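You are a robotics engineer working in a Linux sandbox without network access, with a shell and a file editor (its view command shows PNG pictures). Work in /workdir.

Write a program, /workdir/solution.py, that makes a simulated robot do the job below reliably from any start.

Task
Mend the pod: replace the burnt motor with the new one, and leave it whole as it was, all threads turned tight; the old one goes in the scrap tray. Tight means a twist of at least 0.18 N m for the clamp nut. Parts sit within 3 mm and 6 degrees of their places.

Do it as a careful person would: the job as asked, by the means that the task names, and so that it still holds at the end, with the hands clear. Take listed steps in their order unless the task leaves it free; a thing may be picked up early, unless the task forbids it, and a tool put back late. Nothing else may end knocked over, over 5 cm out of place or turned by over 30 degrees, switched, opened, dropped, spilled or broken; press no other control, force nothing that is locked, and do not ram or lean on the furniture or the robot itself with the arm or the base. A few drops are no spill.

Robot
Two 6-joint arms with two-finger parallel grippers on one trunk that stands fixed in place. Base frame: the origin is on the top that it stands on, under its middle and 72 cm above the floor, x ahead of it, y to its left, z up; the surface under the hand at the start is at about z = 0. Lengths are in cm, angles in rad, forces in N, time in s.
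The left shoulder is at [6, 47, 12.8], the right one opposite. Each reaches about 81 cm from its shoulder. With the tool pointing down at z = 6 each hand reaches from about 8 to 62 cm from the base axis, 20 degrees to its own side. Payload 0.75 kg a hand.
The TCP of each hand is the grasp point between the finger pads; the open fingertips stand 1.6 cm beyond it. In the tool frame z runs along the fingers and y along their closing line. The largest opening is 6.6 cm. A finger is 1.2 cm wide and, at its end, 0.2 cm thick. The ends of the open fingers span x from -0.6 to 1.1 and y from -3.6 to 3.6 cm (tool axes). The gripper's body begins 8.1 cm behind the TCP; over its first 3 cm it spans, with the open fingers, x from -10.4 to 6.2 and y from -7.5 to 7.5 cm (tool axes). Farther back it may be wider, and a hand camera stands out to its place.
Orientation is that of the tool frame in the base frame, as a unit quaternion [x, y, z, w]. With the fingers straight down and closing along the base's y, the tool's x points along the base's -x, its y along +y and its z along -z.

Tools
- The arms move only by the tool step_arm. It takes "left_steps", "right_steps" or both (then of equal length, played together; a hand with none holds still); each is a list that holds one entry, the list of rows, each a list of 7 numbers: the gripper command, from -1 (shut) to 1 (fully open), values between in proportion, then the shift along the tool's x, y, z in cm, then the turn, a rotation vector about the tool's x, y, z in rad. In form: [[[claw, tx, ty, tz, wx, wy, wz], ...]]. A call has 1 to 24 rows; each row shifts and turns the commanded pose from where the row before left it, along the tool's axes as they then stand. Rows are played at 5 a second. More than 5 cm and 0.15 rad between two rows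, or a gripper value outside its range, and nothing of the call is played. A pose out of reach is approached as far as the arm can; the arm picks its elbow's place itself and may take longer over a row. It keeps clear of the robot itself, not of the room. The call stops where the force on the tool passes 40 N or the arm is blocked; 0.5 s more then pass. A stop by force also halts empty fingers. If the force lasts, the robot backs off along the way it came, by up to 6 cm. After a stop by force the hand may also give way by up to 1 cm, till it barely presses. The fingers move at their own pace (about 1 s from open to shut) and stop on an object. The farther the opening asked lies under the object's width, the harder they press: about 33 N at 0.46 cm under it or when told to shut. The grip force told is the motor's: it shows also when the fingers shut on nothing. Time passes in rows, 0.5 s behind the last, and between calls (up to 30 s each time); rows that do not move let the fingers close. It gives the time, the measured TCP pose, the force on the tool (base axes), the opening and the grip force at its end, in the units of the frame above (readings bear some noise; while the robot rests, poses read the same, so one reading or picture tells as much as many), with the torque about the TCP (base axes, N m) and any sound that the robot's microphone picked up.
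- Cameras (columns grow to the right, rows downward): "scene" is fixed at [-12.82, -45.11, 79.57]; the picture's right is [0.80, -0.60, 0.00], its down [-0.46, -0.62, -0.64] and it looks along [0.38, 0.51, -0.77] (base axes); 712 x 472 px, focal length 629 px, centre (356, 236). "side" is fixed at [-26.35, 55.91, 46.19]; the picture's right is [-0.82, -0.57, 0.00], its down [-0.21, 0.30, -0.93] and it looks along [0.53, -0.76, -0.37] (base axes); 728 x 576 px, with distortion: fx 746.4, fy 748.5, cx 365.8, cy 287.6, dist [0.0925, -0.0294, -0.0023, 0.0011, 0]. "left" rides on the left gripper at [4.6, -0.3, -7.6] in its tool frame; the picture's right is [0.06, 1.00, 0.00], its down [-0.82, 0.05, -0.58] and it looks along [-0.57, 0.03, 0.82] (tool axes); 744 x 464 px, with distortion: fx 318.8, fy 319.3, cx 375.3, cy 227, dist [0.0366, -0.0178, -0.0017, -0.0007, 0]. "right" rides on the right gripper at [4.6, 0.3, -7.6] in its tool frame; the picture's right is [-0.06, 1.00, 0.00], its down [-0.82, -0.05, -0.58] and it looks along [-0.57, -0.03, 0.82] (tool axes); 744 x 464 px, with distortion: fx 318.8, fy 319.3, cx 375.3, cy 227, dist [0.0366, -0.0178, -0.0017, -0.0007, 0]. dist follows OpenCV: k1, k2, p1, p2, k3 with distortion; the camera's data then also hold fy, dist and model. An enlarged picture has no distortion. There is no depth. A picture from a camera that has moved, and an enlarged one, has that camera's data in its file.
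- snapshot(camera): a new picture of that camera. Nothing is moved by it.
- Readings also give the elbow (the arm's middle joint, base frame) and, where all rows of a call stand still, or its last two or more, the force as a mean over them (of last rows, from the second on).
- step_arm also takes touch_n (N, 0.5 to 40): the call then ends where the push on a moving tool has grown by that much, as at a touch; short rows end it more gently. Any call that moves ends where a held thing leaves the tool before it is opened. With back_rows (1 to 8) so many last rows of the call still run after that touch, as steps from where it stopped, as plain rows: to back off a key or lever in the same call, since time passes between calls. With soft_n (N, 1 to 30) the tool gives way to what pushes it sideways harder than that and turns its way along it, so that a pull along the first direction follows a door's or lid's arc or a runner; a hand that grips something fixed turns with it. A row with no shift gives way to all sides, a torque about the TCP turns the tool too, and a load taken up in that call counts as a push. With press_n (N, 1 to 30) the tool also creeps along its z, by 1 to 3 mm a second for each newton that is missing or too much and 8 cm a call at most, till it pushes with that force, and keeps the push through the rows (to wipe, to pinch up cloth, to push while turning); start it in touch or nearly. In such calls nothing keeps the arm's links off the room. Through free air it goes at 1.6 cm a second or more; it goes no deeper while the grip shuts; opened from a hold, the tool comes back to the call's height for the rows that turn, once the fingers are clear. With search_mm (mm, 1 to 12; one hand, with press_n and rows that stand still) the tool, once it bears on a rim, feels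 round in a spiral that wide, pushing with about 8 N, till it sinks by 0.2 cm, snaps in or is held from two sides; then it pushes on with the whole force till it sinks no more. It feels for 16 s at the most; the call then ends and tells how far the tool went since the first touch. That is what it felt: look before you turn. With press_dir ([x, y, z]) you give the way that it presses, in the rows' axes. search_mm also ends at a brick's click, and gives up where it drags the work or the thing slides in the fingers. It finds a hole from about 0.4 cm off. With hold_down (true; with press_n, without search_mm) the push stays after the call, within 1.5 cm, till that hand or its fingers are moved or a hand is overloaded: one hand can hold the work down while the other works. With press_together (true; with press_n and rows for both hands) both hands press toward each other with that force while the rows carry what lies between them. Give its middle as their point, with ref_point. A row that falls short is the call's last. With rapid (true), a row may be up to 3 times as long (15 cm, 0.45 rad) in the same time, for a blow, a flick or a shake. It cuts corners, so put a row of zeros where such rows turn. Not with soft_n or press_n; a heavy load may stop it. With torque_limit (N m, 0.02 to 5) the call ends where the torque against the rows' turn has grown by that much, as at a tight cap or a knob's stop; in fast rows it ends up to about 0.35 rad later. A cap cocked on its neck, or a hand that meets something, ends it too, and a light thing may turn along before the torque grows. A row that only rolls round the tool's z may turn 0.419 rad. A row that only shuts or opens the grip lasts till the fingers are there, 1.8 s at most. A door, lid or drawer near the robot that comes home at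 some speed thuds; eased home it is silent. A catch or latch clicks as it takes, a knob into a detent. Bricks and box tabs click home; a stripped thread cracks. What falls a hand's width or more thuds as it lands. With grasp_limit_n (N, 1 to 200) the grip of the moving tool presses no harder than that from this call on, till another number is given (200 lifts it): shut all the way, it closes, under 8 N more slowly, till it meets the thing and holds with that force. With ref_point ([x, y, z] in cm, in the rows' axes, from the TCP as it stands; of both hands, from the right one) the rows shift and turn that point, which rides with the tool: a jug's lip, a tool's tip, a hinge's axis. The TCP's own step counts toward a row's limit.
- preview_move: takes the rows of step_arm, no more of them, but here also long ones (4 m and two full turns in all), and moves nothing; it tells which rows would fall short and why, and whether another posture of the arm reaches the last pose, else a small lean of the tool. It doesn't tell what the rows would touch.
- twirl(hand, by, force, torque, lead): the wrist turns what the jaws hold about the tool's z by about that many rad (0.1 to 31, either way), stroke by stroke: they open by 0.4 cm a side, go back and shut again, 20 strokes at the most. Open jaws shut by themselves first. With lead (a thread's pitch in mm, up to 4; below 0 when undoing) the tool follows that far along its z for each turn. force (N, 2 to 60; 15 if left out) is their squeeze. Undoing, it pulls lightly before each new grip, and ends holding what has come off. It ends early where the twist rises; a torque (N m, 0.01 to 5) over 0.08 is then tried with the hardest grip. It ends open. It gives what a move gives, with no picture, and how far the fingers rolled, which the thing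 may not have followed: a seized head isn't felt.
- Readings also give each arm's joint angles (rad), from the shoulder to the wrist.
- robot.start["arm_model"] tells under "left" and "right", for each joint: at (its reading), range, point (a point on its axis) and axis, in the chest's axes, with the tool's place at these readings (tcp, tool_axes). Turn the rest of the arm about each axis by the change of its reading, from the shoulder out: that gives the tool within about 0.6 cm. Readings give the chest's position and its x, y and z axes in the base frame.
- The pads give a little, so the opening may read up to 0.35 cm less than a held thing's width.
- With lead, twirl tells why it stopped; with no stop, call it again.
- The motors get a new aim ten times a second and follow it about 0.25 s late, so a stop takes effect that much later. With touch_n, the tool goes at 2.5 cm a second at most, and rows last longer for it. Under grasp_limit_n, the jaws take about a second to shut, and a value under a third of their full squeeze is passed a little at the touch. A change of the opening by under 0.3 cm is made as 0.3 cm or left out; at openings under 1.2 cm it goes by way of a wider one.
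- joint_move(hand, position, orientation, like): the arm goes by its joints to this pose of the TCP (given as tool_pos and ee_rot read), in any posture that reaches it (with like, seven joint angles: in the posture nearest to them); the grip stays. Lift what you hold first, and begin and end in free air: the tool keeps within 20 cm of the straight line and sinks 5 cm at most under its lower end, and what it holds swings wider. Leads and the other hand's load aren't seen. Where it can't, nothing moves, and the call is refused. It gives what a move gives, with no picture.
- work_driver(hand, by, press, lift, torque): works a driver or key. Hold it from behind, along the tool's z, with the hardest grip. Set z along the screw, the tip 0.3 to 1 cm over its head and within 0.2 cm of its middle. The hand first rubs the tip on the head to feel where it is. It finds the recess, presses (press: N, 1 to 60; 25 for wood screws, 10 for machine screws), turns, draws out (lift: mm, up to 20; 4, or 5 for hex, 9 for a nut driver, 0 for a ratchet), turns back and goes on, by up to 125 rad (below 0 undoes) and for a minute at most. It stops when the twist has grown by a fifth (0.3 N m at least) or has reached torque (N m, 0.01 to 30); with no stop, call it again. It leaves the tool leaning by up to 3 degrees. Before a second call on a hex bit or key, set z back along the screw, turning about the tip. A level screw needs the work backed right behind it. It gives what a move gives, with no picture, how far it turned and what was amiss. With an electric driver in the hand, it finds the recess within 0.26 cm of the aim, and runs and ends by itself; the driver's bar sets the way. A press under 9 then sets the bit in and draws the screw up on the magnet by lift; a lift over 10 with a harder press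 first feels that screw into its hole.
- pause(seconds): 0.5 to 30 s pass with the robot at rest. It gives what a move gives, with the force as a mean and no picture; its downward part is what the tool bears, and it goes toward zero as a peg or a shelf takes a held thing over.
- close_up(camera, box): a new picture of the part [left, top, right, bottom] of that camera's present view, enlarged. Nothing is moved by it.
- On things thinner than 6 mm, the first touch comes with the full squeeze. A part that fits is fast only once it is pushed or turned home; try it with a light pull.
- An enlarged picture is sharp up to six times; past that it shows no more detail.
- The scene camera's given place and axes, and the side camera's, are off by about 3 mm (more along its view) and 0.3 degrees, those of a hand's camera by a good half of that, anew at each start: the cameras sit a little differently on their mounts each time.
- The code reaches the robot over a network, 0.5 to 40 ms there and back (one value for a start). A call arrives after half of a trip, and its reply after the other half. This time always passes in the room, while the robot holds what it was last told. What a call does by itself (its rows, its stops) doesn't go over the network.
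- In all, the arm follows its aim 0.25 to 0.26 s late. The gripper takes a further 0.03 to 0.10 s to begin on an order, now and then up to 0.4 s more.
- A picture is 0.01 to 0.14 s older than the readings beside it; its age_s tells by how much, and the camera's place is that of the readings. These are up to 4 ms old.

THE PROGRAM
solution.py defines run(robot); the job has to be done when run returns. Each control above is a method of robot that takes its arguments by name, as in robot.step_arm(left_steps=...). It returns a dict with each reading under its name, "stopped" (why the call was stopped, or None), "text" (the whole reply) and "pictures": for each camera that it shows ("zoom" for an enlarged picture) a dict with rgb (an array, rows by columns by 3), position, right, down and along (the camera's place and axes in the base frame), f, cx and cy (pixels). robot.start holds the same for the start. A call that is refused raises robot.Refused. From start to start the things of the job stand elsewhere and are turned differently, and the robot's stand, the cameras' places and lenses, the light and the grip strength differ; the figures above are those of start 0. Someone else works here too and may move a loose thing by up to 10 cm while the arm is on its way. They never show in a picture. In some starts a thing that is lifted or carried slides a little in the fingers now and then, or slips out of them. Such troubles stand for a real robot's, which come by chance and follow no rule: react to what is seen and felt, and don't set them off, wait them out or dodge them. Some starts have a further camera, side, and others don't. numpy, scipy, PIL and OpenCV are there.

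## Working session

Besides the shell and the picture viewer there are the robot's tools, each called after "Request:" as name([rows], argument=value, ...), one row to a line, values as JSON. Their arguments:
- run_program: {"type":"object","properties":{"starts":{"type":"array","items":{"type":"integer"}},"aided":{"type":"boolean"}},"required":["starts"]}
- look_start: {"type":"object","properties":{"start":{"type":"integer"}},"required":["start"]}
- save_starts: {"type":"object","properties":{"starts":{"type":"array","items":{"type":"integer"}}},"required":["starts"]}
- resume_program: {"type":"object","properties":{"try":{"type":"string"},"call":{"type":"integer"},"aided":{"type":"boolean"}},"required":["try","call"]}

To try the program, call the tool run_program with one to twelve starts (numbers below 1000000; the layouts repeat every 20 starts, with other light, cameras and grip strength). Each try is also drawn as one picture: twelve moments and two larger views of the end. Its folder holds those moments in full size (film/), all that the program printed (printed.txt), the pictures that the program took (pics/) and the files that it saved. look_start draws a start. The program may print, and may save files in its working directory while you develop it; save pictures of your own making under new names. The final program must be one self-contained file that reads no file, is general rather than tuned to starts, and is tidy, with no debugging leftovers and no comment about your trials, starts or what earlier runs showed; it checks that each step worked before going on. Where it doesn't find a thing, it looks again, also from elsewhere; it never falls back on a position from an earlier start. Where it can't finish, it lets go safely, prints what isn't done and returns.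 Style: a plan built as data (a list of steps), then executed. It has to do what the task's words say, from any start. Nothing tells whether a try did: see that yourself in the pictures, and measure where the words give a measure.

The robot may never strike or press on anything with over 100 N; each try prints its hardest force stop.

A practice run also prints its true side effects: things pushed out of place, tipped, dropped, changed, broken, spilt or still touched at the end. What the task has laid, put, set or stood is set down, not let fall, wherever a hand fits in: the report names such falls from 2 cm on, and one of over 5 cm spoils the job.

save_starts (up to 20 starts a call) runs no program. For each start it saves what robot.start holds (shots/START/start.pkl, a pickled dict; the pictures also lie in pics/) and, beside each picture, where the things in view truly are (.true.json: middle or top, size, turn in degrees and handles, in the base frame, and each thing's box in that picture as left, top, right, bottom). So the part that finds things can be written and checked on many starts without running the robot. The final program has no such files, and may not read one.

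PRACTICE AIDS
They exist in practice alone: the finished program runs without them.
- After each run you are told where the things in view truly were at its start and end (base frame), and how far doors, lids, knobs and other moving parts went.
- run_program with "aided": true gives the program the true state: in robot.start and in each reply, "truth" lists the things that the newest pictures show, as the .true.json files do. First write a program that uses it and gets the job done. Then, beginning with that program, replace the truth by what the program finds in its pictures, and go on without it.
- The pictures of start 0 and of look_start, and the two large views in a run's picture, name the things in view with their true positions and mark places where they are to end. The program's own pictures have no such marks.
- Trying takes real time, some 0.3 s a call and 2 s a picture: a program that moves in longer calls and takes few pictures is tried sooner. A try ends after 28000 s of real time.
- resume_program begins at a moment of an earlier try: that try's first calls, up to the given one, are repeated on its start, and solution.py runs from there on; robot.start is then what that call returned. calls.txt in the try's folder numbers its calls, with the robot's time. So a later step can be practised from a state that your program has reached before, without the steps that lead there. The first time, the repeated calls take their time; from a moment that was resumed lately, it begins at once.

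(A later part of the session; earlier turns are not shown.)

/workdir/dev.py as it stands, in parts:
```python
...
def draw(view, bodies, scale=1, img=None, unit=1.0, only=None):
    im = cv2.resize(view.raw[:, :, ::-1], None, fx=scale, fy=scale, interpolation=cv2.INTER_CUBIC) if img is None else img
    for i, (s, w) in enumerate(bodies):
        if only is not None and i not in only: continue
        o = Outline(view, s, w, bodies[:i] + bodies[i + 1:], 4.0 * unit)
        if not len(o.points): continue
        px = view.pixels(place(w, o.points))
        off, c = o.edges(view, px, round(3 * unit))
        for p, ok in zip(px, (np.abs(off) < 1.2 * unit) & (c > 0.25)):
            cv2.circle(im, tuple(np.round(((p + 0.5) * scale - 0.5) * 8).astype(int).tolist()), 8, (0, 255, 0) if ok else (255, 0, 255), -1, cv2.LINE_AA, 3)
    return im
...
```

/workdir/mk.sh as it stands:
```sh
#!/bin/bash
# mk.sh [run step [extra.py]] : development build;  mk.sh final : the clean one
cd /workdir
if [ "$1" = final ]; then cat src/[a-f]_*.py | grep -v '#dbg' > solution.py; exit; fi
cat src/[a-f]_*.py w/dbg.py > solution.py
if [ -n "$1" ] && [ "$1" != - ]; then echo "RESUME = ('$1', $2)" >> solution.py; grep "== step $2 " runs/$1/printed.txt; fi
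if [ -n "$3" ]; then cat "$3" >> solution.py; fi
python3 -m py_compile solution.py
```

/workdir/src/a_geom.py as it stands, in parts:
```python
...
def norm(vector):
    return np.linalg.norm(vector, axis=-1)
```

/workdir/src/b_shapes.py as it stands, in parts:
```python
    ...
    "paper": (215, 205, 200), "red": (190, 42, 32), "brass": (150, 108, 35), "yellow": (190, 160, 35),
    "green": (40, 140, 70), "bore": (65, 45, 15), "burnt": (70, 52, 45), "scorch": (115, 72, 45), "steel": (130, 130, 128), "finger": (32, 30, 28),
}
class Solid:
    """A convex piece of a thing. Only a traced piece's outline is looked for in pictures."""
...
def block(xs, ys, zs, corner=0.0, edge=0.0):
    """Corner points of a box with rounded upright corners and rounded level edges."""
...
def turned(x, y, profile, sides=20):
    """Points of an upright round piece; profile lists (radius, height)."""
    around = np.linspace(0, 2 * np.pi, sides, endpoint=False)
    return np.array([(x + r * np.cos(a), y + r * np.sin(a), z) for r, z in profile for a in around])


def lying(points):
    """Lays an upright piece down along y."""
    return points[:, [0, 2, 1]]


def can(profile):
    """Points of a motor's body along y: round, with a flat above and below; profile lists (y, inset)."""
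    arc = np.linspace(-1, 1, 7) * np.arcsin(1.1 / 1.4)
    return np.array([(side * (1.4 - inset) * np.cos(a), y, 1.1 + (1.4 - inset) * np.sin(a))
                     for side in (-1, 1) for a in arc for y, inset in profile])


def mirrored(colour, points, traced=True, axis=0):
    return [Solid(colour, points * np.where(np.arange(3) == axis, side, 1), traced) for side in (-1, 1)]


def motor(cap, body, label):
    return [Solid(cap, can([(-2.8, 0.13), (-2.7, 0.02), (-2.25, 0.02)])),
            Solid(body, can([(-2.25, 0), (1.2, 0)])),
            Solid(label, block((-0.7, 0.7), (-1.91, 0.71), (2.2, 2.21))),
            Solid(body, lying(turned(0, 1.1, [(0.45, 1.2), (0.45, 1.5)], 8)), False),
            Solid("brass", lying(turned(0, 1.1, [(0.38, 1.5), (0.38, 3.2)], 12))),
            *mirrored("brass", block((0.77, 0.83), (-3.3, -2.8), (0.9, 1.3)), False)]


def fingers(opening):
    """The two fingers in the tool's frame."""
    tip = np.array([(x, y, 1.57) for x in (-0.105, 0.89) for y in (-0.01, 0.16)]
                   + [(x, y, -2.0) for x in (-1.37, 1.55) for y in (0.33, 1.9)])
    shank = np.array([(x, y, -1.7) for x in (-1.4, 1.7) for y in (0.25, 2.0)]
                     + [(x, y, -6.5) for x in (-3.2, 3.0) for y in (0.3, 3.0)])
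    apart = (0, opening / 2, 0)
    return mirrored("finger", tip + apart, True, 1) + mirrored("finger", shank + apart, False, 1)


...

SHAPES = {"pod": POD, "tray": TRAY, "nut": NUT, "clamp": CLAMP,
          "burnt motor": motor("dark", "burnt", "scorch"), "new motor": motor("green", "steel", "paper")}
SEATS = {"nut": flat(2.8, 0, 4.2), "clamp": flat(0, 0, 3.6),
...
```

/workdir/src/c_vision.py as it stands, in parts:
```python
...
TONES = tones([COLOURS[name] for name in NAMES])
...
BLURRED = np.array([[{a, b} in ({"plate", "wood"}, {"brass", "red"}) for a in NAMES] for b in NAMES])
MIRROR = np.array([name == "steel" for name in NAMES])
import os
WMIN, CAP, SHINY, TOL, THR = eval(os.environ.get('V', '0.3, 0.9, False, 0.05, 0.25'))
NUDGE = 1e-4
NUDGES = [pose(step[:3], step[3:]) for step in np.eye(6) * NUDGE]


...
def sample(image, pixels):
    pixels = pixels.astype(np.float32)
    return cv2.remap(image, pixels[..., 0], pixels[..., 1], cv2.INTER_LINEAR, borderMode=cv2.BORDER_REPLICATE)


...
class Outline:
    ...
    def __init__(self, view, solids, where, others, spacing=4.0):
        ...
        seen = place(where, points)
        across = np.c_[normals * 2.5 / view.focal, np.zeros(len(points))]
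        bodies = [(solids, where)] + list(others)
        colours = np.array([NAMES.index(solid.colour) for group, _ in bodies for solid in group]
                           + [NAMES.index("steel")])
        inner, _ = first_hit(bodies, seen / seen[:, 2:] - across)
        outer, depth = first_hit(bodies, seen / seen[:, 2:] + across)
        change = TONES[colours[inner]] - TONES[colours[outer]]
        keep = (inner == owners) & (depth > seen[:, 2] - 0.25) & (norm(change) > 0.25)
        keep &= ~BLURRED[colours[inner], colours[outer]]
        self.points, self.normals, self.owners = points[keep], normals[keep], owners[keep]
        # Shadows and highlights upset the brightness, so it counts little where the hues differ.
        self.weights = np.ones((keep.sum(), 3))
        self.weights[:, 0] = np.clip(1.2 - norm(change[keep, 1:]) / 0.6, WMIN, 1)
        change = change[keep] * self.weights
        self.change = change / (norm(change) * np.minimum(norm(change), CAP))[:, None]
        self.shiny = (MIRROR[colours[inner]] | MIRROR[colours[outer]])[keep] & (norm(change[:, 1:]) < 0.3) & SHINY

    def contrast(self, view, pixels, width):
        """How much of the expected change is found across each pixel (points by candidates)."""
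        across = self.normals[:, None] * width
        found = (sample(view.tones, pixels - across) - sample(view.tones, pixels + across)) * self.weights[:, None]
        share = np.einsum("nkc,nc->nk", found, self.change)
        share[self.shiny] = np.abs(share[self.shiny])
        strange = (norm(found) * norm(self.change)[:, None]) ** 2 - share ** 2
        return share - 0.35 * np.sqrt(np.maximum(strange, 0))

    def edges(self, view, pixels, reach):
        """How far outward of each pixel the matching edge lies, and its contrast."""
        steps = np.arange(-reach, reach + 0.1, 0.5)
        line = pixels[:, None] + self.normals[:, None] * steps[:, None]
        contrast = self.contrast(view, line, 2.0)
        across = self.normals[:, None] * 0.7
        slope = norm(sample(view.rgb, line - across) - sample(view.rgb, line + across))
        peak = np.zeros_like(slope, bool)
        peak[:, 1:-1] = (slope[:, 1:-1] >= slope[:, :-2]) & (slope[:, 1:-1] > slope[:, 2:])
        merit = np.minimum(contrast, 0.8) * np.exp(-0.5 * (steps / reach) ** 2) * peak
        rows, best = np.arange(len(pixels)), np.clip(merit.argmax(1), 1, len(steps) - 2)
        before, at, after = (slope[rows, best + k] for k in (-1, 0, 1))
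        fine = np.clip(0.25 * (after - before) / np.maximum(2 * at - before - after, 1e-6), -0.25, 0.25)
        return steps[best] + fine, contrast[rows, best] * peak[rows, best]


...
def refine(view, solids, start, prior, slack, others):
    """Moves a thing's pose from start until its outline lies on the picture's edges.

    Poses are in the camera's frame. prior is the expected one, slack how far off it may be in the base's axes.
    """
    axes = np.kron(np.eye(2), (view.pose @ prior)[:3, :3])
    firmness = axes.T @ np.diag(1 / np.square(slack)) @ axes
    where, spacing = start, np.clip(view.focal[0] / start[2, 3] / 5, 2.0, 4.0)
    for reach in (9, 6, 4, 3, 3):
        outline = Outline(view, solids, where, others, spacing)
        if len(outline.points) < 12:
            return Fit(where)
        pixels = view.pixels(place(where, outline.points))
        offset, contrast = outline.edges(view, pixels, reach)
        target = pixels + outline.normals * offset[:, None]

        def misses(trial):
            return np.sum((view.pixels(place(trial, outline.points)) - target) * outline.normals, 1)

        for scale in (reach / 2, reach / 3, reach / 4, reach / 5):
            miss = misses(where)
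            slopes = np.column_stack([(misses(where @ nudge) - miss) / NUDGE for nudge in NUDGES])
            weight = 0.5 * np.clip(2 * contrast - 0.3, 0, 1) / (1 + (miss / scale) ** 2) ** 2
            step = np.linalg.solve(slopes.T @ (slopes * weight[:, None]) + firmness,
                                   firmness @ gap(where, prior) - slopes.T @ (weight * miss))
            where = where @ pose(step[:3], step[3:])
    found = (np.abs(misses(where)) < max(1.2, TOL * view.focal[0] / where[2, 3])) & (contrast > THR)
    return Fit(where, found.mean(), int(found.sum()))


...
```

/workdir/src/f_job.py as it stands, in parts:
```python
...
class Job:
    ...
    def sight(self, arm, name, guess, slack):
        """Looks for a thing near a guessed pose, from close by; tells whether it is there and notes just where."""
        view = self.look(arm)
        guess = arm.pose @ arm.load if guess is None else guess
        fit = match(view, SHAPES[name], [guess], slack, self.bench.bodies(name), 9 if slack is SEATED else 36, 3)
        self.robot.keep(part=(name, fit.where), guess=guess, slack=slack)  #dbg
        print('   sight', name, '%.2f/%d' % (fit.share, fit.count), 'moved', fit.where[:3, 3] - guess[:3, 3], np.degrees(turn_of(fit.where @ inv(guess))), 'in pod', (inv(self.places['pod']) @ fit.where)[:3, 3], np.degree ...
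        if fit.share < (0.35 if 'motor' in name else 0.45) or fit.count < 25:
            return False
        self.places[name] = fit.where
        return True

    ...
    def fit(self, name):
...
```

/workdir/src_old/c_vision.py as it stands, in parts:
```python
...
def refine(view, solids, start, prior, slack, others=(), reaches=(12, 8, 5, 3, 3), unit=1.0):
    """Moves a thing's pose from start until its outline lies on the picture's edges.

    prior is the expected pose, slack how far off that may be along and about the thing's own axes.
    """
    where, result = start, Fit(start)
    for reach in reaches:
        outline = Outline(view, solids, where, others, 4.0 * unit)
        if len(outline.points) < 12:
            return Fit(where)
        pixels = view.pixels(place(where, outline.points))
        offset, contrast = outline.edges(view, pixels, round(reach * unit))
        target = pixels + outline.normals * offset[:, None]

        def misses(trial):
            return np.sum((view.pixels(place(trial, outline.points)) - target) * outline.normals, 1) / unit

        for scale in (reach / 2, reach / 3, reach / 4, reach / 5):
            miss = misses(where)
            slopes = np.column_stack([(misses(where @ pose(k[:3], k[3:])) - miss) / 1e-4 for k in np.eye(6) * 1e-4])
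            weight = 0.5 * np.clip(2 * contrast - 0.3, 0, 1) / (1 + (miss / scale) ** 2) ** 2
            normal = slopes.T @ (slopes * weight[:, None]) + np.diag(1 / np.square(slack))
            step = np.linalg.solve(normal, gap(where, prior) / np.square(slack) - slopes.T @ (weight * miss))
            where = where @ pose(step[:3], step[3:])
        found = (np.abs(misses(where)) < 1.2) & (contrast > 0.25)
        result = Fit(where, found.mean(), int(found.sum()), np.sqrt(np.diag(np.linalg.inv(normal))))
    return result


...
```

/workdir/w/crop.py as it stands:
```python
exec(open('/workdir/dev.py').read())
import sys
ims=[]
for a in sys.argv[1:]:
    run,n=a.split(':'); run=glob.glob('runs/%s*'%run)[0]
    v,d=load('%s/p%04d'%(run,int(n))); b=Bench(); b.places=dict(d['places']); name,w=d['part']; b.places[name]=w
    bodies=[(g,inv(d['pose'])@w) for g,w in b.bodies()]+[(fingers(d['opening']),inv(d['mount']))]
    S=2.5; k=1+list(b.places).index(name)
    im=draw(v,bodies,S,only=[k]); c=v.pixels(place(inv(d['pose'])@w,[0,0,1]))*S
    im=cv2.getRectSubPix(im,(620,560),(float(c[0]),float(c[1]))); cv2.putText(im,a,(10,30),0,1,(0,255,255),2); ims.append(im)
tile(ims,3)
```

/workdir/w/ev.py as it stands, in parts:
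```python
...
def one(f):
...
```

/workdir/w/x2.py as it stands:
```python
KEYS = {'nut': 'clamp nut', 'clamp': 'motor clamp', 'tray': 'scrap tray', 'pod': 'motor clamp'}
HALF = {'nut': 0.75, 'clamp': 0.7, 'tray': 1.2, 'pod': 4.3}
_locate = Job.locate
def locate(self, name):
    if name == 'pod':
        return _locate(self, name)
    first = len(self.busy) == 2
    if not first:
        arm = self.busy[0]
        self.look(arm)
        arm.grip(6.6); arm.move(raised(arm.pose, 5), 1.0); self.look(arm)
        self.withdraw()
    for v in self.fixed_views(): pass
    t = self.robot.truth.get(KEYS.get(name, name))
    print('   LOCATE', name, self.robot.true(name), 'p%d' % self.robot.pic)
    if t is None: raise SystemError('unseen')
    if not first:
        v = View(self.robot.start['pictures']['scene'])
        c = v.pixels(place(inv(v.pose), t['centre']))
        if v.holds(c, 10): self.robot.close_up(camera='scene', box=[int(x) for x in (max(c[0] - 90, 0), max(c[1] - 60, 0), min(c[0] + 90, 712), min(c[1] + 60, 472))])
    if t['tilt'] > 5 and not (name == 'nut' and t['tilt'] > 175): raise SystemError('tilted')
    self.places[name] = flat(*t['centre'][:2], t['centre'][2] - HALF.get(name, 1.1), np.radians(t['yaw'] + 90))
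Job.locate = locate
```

View /workdir/w/t.png

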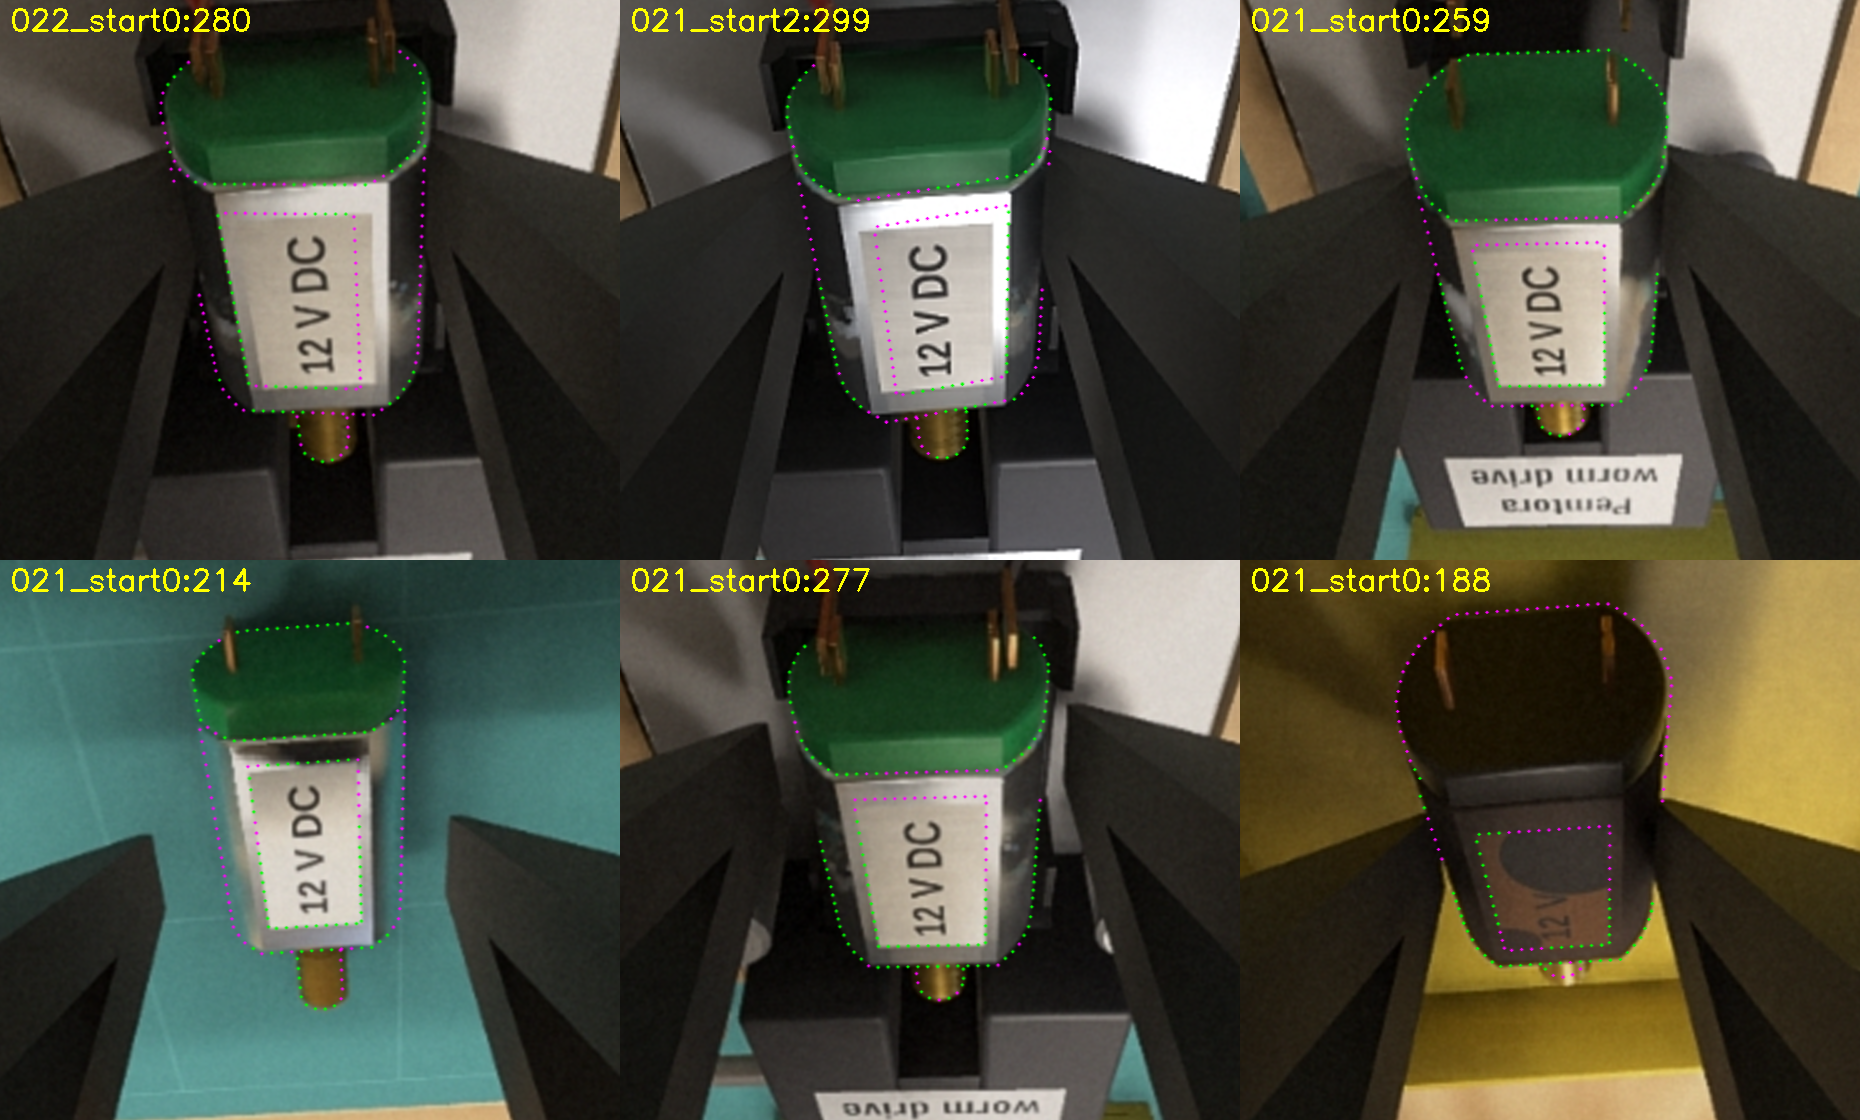

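```bash
cd /workdir && export V="0.4,0.6,True,0.05,0.2" && python3 - <<'E'
s=open('src/b_shapes.py').read()
a=s.index('def motor(cap'); b=s.index('def fingers')
s=s[:a]+'''def motor(cap, body, label):
    return [Solid(cap, can([(-2.8, 0.13), (-2.7, 0.02), (-2.25, 0.02)])),
            Solid(body, can([(-2.25, 0), (1.2, 0)]), body != "steel"),
            Solid(label, block((-0.7, 0.7), (-1.91, 0.71), (2.2, 2.22))),
            Solid(body, lying(turned(0, 1.1, [(0.45, 1.2), (0.45, 1.5)], 8)), False),
            Solid("brass", lying(turned(0, 1.1, [(0.39, 1.5), (0.39, 3.22)], 12))),
            *mirrored("brass", block((0.77, 0.83), (-3.3, -2.8), (0.9, 1.3)), False)]


'''+s[b:]
s=s.replace('''"new motor": motor("green", "steel", "paper")}''','''"new motor": motor("green", "steel", "paper") + FLATS}''')
s=s.replace('''SHAPES = {''','''import os
FX, FY0, FY1 = eval(os.environ.get('F', '0.86, -2.2, 1.18'))
FLATS = [Solid("chrome", block((-FX, FX), (FY0, FY1), heights)) for heights in ((-0.01, 0), (2.2, 2.21))]

SHAPES = {''')
s=s.replace('"steel": (130, 130, 128),','"steel": (110, 110, 108), "chrome": (170, 168, 165),')
open('src/b_shapes.py','w').write(s)
s=open('src/c_vision.py').read()
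s=s.replace('name == "steel" for name','name in ("steel", "chrome") for name')
s=s.replace("(norm(change) > 0.25)","(norm(change) > 0.1)") if False else s
open('src/c_vision.py','w').write(s)
E
sed -i 's/(170, 168, 165)/(155, 152, 150)/; s/"steel": (110, 110, 108)/"steel": (100, 100, 98)/' src/b_shapes.py
for F in "0.86,-2.2,1.18" "0.83,-2.2,1.13" "0.86,-2.15,1.13"; do F=$F python3 w/ev.py 1 018 019 021 022 | grep new; done;  python3 w/crop.py 022_start0:280 021_start2:299 021_start0:259 021_start0:214 021_start0:277 018:218
```

```text
new motor    n39 good [0.68 0.7  0.77] bad [0. 0. 0.] err [-0.02  0.01 -0.06] [0.045 0.054 0.048] tilt 0.97 ['018_start0/p0274', '022_start0/p0217']
new motor    n39 good [0.7  0.71 0.79] bad [0. 0. 0.] err [-0.03 -0.01 -0.02] [0.046 0.052 0.049] tilt 1.14 ['022_start0/p0280', '018_start0/p0274']
new motor    n39 good [0.68 0.74 0.82] bad [0. 0. 0.] err [-0.03 -0.01 -0.02] [0.044 0.053 0.049] tilt 1.03 ['018_start0/p0274', '022_start0/p0280']
```

```bash
cd /workdir && export V="0.4,0.6,True,0.05,0.2" && python3 - <<'E'
s=open('src/b_shapes.py').read()
s=s.replace('''import os
FX, FY0, FY1 = eval(os.environ.get('F', '0.86, -2.2, 1.18'))
FLATS = [Solid("chrome", block((-FX, FX), (FY0, FY1), heights))''','''FLATS = [Solid("chrome", block((-0.86, 0.86), (-2.15, 1.13), heights))''')
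open('src/b_shapes.py','w').write(s)
s=open('src/c_vision.py').read()
s=s.replace('''        change = change[keep] * self.weights
''','''        # A dark thing takes its hue from what lies around it, but stays the darker one.
        self.darker = np.where(change[keep, 0] < -0.35, -KD / self.weights[:, 0], 0) * (TONES[colours[inner[keep]], 0] < 2.65)
        change = change[keep] * self.weights
''')
s=s.replace('''        return share - 0.35 * np.sqrt(np.maximum(strange, 0))''','''        share -= 0.35 * np.sqrt(np.maximum(strange, 0))
        return np.where(self.darker[:, None] < 0, np.maximum(share, found[..., 0] * self.darker[:, None]), share)''')
s=s.replace("NUDGE = 1e-4","KD = float(os.environ.get('KD', 1.5))\nNUDGE = 1e-4")
open('src/c_vision.py','w').write(s)
E
for K in 0 1.5 2.5; do KD=$K python3 w/ev.py 1 018 019 021 022 | grep -e motor -e pod; done
```

```text
burnt motor  n8 good [0.43 0.43 0.5 ] bad [0.   0.2  0.28] err   tilt 0.00 ['022_start0/p0192', '021_start0/p0188']
new motor    n39 good [0.68 0.74 0.82] bad [0. 0. 0.] err [-0.03 -0.01 -0.02] [0.044 0.053 0.049] tilt 1.03 ['018_start0/p0274', '022_start0/p0280']
pod [0.68 0.71 0.86]
burnt motor  n8 good [0.6  0.63 0.73] bad [0.   0.17 0.32] err   tilt 0.00 ['021_start2/p0201', '021_start2/p0210']
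new motor    n39 good [0.68 0.74 0.82] bad [0. 0. 0.] err [-0.03 -0.01 -0.02] [0.044 0.053 0.049] tilt 1.03 ['018_start0/p0274', '022_start0/p0280']
pod [0.73 0.75 0.86]
burnt motor  n8 good [0.6  0.63 0.74] bad [0.   0.18 0.34] err   tilt 0.00 ['021_start2/p0201', '021_start2/p0210']
new motor    n39 good [0.68 0.74 0.82] bad [0. 0. 0.] err [-0.03 -0.01 -0.02] [0.044 0.053 0.049] tilt 1.03 ['018_start0/p0274', '022_start0/p0280']
pod [0.74 0.76 0.87]
```

```bash
cd /workdir && python3 - <<'E'
s=open('src/c_vision.py').read()
a=s.index('        # Shadows and highlights upset'); b=s.index('    def edges(')
s=s[:a]+'''        inner, outer, change = colours[inner[keep]], colours[outer[keep]], change[keep]
        # Shadows and highlights upset the brightness, so it counts little where the hues differ.
        self.weights = np.ones_like(change)
        self.weights[:, 0] = np.clip(1.2 - norm(change[:, 1:]) / 0.6, 0.4, 1)
        # A mirror may be either the lighter or the darker side; a dark thing takes on any hue, but stays darker.
        self.shiny = (MIRROR[inner] | MIRROR[outer]) & (norm(change[:, 1:]) < 0.3)
        self.dark = (TONES[inner, 0] < 2.65) & (change[:, 0] < -0.35)
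        change = change * self.weights
        self.change = change / (norm(change) * np.minimum(norm(change), 0.6))[:, None]

    def contrast(self, view, pixels, width):
        """How much of the expected change is found across each pixel (points by candidates)."""
        across = self.normals[:, None] * width
        step = sample(view.tones, pixels - across) - sample(view.tones, pixels + across)
        found = step * self.weights[:, None]
        share = np.einsum("nkc,nc->nk", found, self.change)
        share[self.shiny] = np.abs(share[self.shiny])
        strange = (norm(found) * norm(self.change)[:, None]) ** 2 - share ** 2
        share -= 0.35 * np.sqrt(np.maximum(strange, 0))
        share[self.dark] = np.maximum(share[self.dark], -1.5 * step[self.dark, :, 0])
        return share

'''+s[b:]
a=s.index('import os\n'); b=s.index('NUDGE = 1e-4')
s=s[:a]+s[b:]
s=s.replace("TOL * view","0.05 * view").replace("contrast > THR","contrast > 0.2")
open('src/c_vision.py','w').write(s)
s=open('src/f_job.py').read()
s=s.replace("if fit.share < (0.35 if 'motor' in name else 0.45) or fit.count < 25:","if fit.share < (0.6 if name == \"clamp\" else 0.45) or fit.count < 25:")
open('src/f_job.py','w').write(s)
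E
sed -i 's/(np.abs(off) < 1.2 \* unit) & (c > 0.25)/(np.abs(off) < 1.5 * unit) \& (c > 0.2)/' dev.py
python3 w/ev.py 3 018 019 021 022; ./mk.sh - 0 w/x2.py
```

```text
burnt motor  n3 good [0.68 0.68 0.72] bad [0.   0.15 0.17] err   tilt 0.00 ['021_start2/p0210', '022_start0/p0192']
clamp        n16 good [0.86 0.86 0.93] bad [0.   0.31 0.5 ] err [-0.01  0.02 -0.03] [0.03  0.039 0.028] tilt 0.50 ['019_start0/p0347', '019_start0/p0328']
new motor    n13 good [0.71 0.75 0.81] bad [0. 0. 0.] err [-0.03 -0.01 -0.02] [0.037 0.048 0.041] tilt 1.05 ['022_start0/p0280', '018_start0/p0264']
nut          n26 good [0.8  0.81 0.88] bad [0. 0. 0.] err [-0.03 -0.06 -0.06] [0.038 0.041 0.055] tilt 1.41 ['022_start0/p0080', '021_start0/p0038']
pod [0.74 0.75 0.88]
```

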